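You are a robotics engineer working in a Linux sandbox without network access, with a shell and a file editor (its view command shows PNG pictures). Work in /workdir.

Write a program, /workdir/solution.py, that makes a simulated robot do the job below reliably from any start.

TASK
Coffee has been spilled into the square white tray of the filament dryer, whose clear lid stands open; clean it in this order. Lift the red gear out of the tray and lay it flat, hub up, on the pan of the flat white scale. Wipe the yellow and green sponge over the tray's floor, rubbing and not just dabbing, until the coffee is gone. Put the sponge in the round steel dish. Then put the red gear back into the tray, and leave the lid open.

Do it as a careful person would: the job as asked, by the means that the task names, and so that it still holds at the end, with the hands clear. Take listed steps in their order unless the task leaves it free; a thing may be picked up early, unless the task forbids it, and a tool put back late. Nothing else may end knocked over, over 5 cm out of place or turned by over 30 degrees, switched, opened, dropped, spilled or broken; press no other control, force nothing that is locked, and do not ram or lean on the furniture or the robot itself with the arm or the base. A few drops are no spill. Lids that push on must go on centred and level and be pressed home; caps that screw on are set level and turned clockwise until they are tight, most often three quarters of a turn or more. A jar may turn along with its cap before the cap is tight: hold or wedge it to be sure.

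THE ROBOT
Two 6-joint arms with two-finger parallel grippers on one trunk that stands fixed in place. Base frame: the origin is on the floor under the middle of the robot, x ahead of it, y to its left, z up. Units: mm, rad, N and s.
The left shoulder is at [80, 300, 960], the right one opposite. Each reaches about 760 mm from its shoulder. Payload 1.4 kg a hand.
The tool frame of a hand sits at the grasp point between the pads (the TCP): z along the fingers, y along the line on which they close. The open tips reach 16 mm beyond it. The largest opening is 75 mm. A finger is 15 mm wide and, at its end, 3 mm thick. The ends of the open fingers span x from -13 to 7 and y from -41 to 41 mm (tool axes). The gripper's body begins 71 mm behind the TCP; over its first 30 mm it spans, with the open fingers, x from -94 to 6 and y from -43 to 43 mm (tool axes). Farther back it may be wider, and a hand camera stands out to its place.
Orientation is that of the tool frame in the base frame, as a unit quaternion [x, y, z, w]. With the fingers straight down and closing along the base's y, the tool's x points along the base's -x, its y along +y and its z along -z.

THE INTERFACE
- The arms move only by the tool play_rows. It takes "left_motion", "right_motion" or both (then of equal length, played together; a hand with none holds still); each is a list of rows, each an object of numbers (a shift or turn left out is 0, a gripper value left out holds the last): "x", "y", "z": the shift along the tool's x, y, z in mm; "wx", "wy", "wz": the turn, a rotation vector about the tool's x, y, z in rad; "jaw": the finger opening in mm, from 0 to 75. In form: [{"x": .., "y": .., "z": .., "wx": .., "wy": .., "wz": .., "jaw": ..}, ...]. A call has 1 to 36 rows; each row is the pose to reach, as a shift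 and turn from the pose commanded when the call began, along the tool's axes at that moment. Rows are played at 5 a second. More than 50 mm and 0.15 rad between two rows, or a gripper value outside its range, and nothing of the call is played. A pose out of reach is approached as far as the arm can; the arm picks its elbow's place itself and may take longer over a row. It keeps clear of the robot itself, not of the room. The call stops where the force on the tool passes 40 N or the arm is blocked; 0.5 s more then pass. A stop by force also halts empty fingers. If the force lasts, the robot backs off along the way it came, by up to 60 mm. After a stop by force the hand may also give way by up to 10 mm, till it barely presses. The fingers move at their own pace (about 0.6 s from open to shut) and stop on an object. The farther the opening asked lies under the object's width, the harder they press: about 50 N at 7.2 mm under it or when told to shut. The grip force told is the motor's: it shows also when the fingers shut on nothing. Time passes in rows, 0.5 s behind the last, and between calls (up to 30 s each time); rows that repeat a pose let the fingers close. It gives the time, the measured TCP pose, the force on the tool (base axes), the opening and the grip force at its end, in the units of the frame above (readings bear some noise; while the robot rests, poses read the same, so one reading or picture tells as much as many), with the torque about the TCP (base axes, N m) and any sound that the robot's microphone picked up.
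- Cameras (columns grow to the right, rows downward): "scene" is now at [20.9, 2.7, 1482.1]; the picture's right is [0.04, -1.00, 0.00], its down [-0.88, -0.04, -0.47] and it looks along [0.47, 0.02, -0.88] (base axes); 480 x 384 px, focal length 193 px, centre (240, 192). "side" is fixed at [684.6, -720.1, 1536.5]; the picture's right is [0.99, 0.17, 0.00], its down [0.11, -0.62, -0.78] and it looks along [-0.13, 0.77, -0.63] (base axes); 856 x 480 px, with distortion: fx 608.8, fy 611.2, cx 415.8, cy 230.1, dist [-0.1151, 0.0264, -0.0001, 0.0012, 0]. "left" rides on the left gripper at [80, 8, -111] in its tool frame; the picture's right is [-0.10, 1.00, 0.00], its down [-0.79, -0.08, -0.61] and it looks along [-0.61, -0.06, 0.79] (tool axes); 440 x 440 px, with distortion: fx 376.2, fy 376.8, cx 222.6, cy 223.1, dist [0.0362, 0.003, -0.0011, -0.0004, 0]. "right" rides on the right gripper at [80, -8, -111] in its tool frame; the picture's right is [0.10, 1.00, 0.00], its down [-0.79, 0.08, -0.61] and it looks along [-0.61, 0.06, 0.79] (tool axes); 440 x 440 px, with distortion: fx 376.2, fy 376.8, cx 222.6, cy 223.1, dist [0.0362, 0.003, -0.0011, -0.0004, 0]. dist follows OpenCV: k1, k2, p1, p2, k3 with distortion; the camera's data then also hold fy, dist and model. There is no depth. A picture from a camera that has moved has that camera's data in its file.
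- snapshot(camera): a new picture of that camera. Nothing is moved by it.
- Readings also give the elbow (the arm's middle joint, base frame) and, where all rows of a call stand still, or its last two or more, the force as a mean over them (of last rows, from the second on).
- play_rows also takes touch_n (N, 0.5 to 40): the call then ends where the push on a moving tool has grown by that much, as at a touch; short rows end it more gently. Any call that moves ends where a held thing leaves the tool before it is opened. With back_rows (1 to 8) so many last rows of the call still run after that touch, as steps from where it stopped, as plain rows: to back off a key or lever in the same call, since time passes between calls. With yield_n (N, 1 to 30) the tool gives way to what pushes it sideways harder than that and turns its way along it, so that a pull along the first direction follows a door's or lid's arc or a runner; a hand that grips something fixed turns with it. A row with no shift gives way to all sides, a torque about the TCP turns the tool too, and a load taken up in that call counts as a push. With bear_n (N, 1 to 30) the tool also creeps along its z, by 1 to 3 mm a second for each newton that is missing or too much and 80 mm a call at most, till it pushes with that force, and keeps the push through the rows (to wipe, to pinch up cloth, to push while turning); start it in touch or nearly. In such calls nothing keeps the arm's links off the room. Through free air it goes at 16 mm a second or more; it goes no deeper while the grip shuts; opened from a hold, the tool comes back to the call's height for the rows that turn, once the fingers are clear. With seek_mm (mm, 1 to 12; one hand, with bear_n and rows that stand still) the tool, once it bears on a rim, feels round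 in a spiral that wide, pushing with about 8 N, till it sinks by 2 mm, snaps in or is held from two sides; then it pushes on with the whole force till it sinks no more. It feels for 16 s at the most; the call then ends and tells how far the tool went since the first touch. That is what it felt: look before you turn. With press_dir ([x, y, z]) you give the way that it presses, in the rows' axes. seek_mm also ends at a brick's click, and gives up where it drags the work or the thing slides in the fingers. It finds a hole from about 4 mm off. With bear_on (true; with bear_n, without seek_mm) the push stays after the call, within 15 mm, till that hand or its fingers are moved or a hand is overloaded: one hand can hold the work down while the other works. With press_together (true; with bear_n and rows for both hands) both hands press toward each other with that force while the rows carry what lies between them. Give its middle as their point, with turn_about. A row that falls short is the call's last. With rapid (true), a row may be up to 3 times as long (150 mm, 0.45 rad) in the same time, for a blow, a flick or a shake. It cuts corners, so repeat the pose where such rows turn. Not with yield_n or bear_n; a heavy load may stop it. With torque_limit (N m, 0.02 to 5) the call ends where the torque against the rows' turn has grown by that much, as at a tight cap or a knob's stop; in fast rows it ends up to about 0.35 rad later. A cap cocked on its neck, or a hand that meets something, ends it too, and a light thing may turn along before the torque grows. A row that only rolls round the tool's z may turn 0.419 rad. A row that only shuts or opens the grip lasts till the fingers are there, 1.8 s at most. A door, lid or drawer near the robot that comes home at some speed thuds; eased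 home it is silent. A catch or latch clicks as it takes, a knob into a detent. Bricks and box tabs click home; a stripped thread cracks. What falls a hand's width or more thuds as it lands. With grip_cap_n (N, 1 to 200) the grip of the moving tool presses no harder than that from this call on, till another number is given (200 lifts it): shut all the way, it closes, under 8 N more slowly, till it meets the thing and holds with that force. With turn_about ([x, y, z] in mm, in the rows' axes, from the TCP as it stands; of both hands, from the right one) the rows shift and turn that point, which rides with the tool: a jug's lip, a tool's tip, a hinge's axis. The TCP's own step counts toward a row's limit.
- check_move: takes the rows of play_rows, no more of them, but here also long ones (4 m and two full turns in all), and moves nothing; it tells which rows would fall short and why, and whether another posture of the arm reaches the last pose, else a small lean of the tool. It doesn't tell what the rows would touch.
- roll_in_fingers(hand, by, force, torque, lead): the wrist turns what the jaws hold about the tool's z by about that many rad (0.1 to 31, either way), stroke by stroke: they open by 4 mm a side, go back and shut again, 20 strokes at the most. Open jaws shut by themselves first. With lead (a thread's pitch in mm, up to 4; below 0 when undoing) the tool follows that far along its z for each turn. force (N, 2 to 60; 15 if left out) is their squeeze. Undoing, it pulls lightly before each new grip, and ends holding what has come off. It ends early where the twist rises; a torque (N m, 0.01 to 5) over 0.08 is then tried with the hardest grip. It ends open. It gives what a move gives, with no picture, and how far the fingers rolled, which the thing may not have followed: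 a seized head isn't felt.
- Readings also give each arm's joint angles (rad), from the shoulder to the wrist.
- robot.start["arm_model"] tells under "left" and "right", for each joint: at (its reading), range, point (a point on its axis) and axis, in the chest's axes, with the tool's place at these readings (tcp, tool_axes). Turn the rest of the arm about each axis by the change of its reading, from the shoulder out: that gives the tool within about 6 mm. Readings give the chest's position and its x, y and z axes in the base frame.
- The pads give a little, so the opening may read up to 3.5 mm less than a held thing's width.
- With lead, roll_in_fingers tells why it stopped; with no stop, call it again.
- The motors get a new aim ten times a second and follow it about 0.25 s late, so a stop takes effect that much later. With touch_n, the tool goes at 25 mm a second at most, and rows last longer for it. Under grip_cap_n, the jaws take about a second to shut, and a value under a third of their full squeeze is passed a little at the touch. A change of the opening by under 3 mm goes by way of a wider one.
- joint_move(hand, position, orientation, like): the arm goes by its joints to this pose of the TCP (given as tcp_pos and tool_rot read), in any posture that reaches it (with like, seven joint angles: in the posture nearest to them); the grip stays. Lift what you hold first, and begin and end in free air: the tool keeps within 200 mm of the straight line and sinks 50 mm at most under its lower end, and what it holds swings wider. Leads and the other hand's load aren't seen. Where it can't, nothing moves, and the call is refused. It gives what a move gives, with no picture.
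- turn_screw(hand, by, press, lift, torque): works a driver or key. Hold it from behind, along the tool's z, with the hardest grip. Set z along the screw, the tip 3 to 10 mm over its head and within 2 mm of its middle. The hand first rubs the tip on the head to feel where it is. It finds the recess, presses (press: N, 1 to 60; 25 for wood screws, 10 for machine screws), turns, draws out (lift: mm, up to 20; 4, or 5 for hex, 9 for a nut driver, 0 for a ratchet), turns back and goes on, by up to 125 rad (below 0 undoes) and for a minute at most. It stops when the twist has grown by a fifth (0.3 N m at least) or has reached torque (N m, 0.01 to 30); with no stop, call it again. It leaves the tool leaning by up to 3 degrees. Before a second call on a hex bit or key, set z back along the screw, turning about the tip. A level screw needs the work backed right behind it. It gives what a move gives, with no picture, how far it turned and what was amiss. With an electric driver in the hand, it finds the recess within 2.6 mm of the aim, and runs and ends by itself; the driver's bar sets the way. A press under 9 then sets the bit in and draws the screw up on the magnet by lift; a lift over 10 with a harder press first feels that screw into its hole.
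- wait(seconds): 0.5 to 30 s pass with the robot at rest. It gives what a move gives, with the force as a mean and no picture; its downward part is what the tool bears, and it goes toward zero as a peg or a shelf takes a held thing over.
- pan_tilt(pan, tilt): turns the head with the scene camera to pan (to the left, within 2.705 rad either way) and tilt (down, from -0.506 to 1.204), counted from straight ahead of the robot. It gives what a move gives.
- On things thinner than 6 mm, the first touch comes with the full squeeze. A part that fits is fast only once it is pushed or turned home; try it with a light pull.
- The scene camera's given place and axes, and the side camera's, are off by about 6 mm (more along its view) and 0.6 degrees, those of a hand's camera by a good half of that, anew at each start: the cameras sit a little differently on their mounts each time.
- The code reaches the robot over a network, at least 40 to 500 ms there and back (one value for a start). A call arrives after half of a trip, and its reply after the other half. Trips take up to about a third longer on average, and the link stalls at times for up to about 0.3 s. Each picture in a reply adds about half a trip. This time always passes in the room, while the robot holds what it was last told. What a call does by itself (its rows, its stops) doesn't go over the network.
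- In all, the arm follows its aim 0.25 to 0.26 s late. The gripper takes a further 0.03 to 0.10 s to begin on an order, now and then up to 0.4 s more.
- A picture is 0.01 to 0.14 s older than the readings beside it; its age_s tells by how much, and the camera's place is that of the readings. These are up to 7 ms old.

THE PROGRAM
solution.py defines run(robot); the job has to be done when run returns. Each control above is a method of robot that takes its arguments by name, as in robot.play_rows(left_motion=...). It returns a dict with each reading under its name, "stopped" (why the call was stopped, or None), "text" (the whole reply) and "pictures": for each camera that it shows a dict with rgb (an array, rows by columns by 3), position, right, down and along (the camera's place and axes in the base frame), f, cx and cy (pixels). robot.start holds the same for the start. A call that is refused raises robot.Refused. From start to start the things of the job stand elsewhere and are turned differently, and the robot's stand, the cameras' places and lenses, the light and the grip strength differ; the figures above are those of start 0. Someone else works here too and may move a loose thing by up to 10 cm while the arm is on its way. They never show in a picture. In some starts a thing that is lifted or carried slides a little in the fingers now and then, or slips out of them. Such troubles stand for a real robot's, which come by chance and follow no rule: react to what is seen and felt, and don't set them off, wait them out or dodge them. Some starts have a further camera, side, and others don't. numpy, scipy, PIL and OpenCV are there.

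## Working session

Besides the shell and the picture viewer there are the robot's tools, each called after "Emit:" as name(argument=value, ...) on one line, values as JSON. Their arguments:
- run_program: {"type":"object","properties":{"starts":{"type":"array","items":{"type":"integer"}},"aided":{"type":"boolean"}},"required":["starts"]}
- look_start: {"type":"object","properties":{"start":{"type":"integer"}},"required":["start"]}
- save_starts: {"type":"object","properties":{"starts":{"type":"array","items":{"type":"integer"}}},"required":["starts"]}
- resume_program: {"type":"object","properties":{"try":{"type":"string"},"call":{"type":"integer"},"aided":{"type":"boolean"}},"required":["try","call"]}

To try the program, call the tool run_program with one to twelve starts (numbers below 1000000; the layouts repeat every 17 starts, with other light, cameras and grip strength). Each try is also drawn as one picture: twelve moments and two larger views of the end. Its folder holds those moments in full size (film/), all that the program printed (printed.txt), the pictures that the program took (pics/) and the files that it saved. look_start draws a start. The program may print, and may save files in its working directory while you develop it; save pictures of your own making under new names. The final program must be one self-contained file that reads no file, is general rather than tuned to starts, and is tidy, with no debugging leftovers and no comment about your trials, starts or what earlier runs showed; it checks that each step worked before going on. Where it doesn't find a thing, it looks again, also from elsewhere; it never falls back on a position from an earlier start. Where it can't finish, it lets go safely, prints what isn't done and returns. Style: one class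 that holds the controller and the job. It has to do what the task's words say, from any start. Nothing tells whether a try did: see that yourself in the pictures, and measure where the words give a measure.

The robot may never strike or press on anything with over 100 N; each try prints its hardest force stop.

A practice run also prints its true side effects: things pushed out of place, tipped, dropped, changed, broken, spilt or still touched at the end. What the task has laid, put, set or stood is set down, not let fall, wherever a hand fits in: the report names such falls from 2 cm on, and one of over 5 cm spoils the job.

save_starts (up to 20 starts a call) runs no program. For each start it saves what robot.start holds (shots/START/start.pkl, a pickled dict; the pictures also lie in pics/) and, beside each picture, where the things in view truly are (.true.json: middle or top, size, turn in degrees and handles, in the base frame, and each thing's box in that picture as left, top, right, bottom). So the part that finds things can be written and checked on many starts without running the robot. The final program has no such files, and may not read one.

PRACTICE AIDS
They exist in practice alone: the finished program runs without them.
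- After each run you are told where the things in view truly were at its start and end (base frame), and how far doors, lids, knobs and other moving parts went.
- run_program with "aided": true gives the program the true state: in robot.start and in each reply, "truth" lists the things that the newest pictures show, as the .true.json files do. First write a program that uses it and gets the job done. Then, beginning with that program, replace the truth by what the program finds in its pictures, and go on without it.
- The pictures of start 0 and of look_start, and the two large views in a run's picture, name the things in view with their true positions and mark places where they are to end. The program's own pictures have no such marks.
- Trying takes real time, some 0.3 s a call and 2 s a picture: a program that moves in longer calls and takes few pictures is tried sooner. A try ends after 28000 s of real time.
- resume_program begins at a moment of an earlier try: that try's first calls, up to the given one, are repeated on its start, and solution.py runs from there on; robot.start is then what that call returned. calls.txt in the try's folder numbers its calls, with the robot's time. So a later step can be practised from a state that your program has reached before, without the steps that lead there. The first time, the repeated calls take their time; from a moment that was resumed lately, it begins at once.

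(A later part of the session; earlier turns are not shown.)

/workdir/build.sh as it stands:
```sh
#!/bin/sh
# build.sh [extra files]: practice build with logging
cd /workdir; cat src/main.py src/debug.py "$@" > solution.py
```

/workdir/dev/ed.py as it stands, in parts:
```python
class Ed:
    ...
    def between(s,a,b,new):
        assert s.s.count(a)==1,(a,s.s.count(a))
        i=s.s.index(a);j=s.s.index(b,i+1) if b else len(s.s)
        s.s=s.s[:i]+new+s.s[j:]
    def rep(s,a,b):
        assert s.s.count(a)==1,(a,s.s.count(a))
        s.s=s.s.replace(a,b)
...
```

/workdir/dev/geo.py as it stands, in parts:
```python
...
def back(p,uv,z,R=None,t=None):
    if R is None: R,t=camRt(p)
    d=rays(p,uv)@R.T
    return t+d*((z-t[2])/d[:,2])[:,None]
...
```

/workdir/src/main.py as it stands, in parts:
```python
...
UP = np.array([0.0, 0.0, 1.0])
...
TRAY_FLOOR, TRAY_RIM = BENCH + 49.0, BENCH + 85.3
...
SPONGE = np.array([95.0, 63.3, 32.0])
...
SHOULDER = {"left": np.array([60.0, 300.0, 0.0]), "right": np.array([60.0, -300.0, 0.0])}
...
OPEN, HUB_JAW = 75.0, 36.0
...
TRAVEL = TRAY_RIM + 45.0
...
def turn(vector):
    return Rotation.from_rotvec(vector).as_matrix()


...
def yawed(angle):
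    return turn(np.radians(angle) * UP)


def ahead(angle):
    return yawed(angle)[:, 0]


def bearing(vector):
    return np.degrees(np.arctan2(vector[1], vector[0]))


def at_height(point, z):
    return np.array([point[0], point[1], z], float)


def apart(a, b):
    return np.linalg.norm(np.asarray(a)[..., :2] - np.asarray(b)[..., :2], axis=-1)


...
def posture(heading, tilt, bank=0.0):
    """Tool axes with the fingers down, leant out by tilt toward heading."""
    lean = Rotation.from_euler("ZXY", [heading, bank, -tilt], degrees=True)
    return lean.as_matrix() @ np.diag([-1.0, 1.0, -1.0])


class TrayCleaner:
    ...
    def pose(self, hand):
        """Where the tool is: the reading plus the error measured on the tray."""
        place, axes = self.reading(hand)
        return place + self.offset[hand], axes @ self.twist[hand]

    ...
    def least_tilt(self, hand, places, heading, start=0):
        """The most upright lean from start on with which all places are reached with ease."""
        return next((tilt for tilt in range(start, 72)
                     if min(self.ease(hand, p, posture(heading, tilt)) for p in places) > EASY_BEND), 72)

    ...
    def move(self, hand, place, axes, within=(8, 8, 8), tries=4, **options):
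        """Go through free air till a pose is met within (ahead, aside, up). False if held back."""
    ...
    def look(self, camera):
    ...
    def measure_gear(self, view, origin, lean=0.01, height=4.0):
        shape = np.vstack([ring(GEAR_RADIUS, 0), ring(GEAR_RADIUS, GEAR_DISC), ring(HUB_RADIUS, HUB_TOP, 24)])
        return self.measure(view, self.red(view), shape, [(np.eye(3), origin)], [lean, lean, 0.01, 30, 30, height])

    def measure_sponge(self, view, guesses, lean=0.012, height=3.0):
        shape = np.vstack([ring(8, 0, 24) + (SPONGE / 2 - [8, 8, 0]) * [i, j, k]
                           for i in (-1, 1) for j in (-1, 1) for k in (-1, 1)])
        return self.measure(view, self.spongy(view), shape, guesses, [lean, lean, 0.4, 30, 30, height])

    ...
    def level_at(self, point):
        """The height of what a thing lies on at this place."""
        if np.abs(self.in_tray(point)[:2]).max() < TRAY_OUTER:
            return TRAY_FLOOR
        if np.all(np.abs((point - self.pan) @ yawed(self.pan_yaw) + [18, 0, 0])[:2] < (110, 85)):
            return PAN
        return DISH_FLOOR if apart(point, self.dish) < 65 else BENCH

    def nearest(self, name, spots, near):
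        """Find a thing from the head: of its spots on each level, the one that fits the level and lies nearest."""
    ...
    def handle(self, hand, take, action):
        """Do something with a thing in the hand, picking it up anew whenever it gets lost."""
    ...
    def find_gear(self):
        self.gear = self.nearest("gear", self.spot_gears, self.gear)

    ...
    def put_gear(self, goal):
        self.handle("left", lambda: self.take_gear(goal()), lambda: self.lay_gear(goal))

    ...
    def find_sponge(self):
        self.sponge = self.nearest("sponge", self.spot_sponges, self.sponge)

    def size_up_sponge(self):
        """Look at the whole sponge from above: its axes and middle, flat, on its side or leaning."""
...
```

View /workdir/v/a.png

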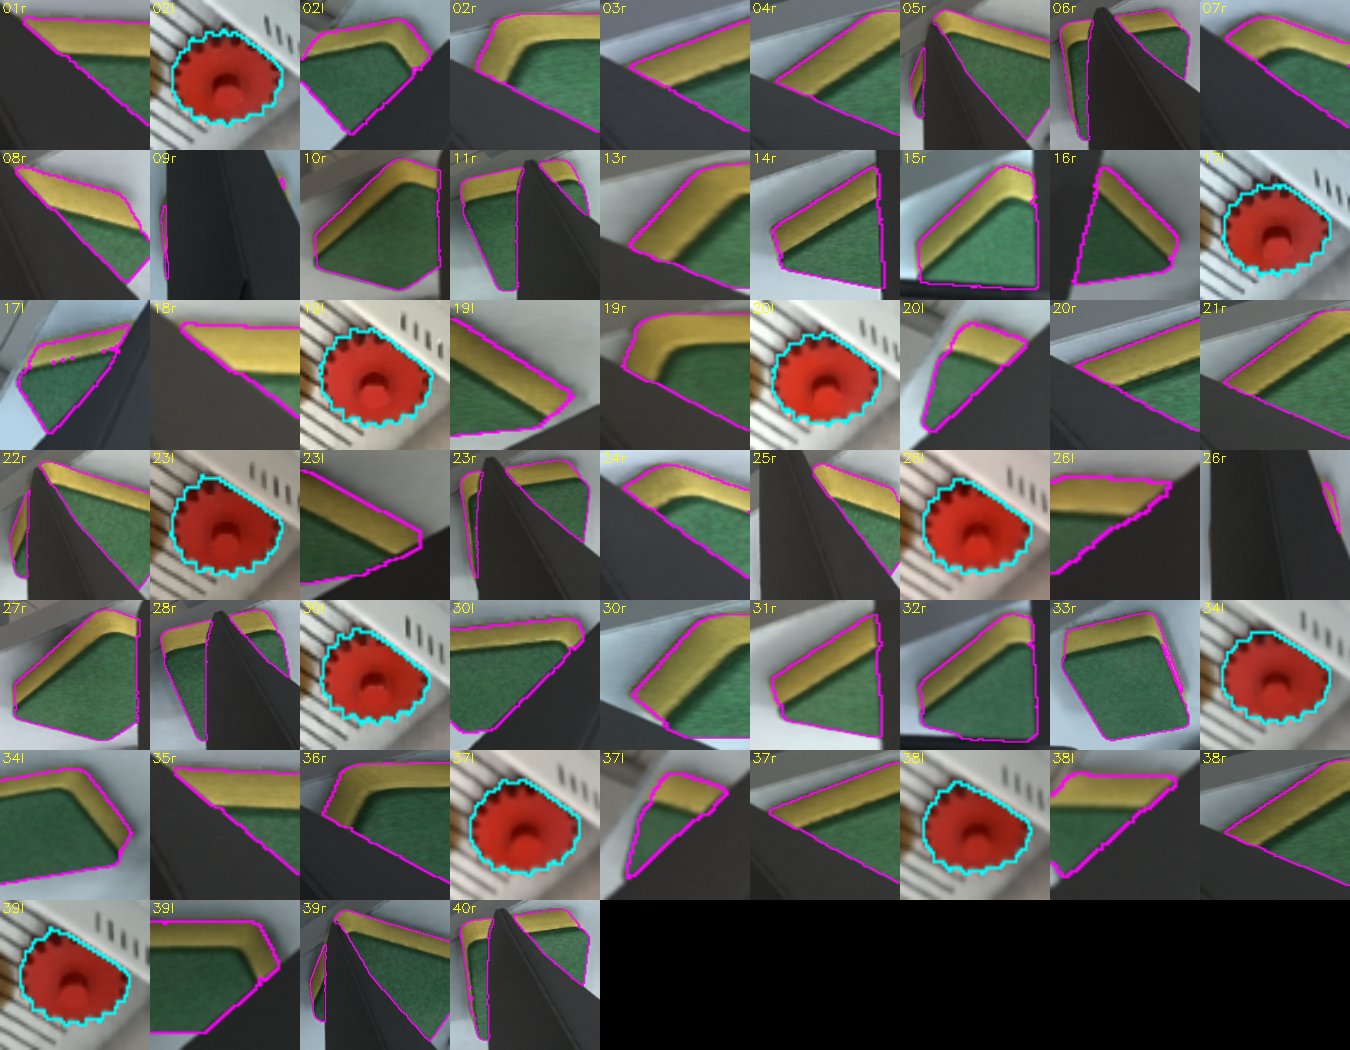

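```bash
cd /workdir && cat dev/ed.py && python - <<'EOF'
import sys;sys.path.insert(0,'dev')
from ed import Ed
with Ed() as e:
    e.between('    def size_up_sponge(self):','    @staticmethod\n    def upright', '''    def size_up_sponge(self):
        """Look at the whole sponge from above: its axes and middle, flat, on its side or leaning."""
        hand, radial = "right", bearing(self.sponge - SHOULDER["right"])
        guesses = [(yawed(yaw) @ turn([roll, 0, 0]), self.sponge + size / 2 * UP)
                   for roll, size in ((0, SPONGE[2]), (np.pi / 2, SPONGE[1])) for yaw in range(0, 180, 45)]
        best, merit = None, 0.35
        for heading in (radial, radial + 35, radial - 35):
            near = at_height(self.sponge - 90 * ahead(heading), TRAVEL)
            axes = posture(heading, self.least_tilt(hand, [near], heading, 10))
            place = guesses[0][1] - axes @ [-32, 0, 157]
            place[2] = max(place[2], TRAVEL)
            if merit > 0.6 or not self.move(hand, place, axes, within=(15, 15, 15), jaw=OPEN):
                break
            view = self.look(hand)
            for lean, height, doubt in ((0.012, 3, 0.0), (0.4, 15, 0.15)):
                seen = self.measure_sponge(view, guesses, lean, height)
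                if seen is not None and seen[2] - doubt > merit:
                    best, merit = seen[:2], seen[2] - doubt
        return best

''')
    e.rep('''            if not self.move(hand, place + height * UP, axes, within=within, tries=3, step=12):
                return False
        frame, height''','''            free = self.move(hand, place + height * UP, axes, within=within, tries=3, step=12)
            if not free or self.pose(hand)[0][2] > place[2] + height + 7:
                return False
        frame, height''')
    e.rep('''    def measure_gear(self, view, origin, lean=0.01, height=4.0):''','''    def measure_gear(self, view, origin):''')
    e.rep('''[(np.eye(3), origin)], [lean, lean, 0.01, 30, 30, height])''','''[(np.eye(3), origin)], [0.01, 0.01, 0.01, 30, 30, 4])''')
    e.rep('''        self.find_sponge()
        return apart(self.sponge, self.dish) < 38
''','''        self.find_sponge()
        return apart(self.sponge, self.dish) < 38

    def put_sponge(self):
        self.handle("right", self.take_sponge, self.lay_sponge)
''')
    e.rep('''    def give_up(self):''','''    def review(self):
        """Look whether the sponge still lies in the dish and the gear in the tray, and put back what doesn't."""
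        self.find_sponge()
        if apart(self.sponge, self.dish) > 48:
            self.put_sponge()
        self.find_gear()
        if self.gear[2] != TRAY_FLOOR:
            self.put_gear(lambda: self.home)

    def give_up(self):''')
    e.rep('''"put the sponge in the dish": lambda: self.handle("right", self.take_sponge, self.lay_sponge),''','''"put the sponge in the dish": self.put_sponge,''')
    e.rep('''lambda: self.put_gear(lambda: self.home)}''','''lambda: self.put_gear(lambda: self.home),
                 "check the result": self.review}''')
EOF
awk 'length>112{print FILENAME": "FNR": "length}' src/main.py; grep -n "def size_up_sponge" -A24 src/main.py | tail -6
```

```text
class Ed:
    def __init__(s,f='/workdir/src/main.py'): s.f=f;s.s=open(f).read()
    def between(s,a,b,new):
        assert s.s.count(a)==1,(a,s.s.count(a))
        i=s.s.index(a);j=s.s.index(b,i+1) if b else len(s.s)
        s.s=s.s[:i]+new+s.s[j:]
    def rep(s,a,b):
        assert s.s.count(a)==1,(a,s.s.count(a))
        s.s=s.s.replace(a,b)
    def __enter__(s): return s
    def __exit__(s,t,*a):
        if t is None: compile(s.s,s.f,'exec');open(s.f,'w').write(s.s)
src/main.py: 682: 113
src/main.py: 724: 115
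src/main.py: 728: 120
src/main.py: 1071: 113
885-
886-    @staticmethod
887-    def upright(axes, end):
888-        """The sponge's axes with x toward one end and z up, and its height along that z."""
889-        k = 1 + np.abs(axes[2, 1:]).argmax()
890-        x, z = end * axes[:, 0], np.sign(axes[2, k]) * axes[:, k]
```

```bash
cd /workdir && python - <<'EOF'
import sys;sys.path.insert(0,'dev')
from ed import Ed
with Ed() as e:
    e.rep('''        """Of the guessed (axes, origin), refined, the best: (axes, origin, share met), or None if none shows."""''','''        """The best of the guessed (axes, origin), refined: (axes, origin, share met), or None."""''')
    e.rep('''        """Find a thing from the head: of its spots on each level, the one that fits the level and lies nearest."""''','''        """Find a thing from the head: the nearest of its spots that fits the level it is seen on."""''')
    e.rep('''            return min(found, default=None, key=lambda spot: apart(spot, near) + 5 * abs(self.level_at(spot) - spot[2]))''','''            return min(found, default=None,
                       key=lambda spot: apart(spot, near) + 5 * abs(self.level_at(spot) - spot[2]))''')
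    e.rep('''        """Look whether the sponge still lies in the dish and the gear in the tray, and put back what doesn't."""''','''        """See that the sponge still lies in the dish and the gear in the tray, or put them back."""''')
    e.rep('''        if self.gear[2] != TRAY_FLOOR:''','''        if self.level_at(self.gear) != TRAY_FLOOR:''')
EOF
awk 'length>110{print FILENAME": "FNR": "length}' src/main.py; ./build.sh; python -c "print([(s,s%17) for s in range(30005,30029)])"
```

```text
src/main.py: 41: 111
src/main.py: 416: 112
[(30005, 0), (30006, 1), (30007, 2), (30008, 3), (30009, 4), (30010, 5), (30011, 6), (30012, 7), (30013, 8), (30014, 9), (30015, 10), (30016, 11), (30017, 12), (30018, 13), (30019, 14), (30020, 15), (30021, 16), (30022, 0), (30023, 1), (30024, 2), (30025, 3), (30026, 4), (30027, 5), (30028, 6)]
```

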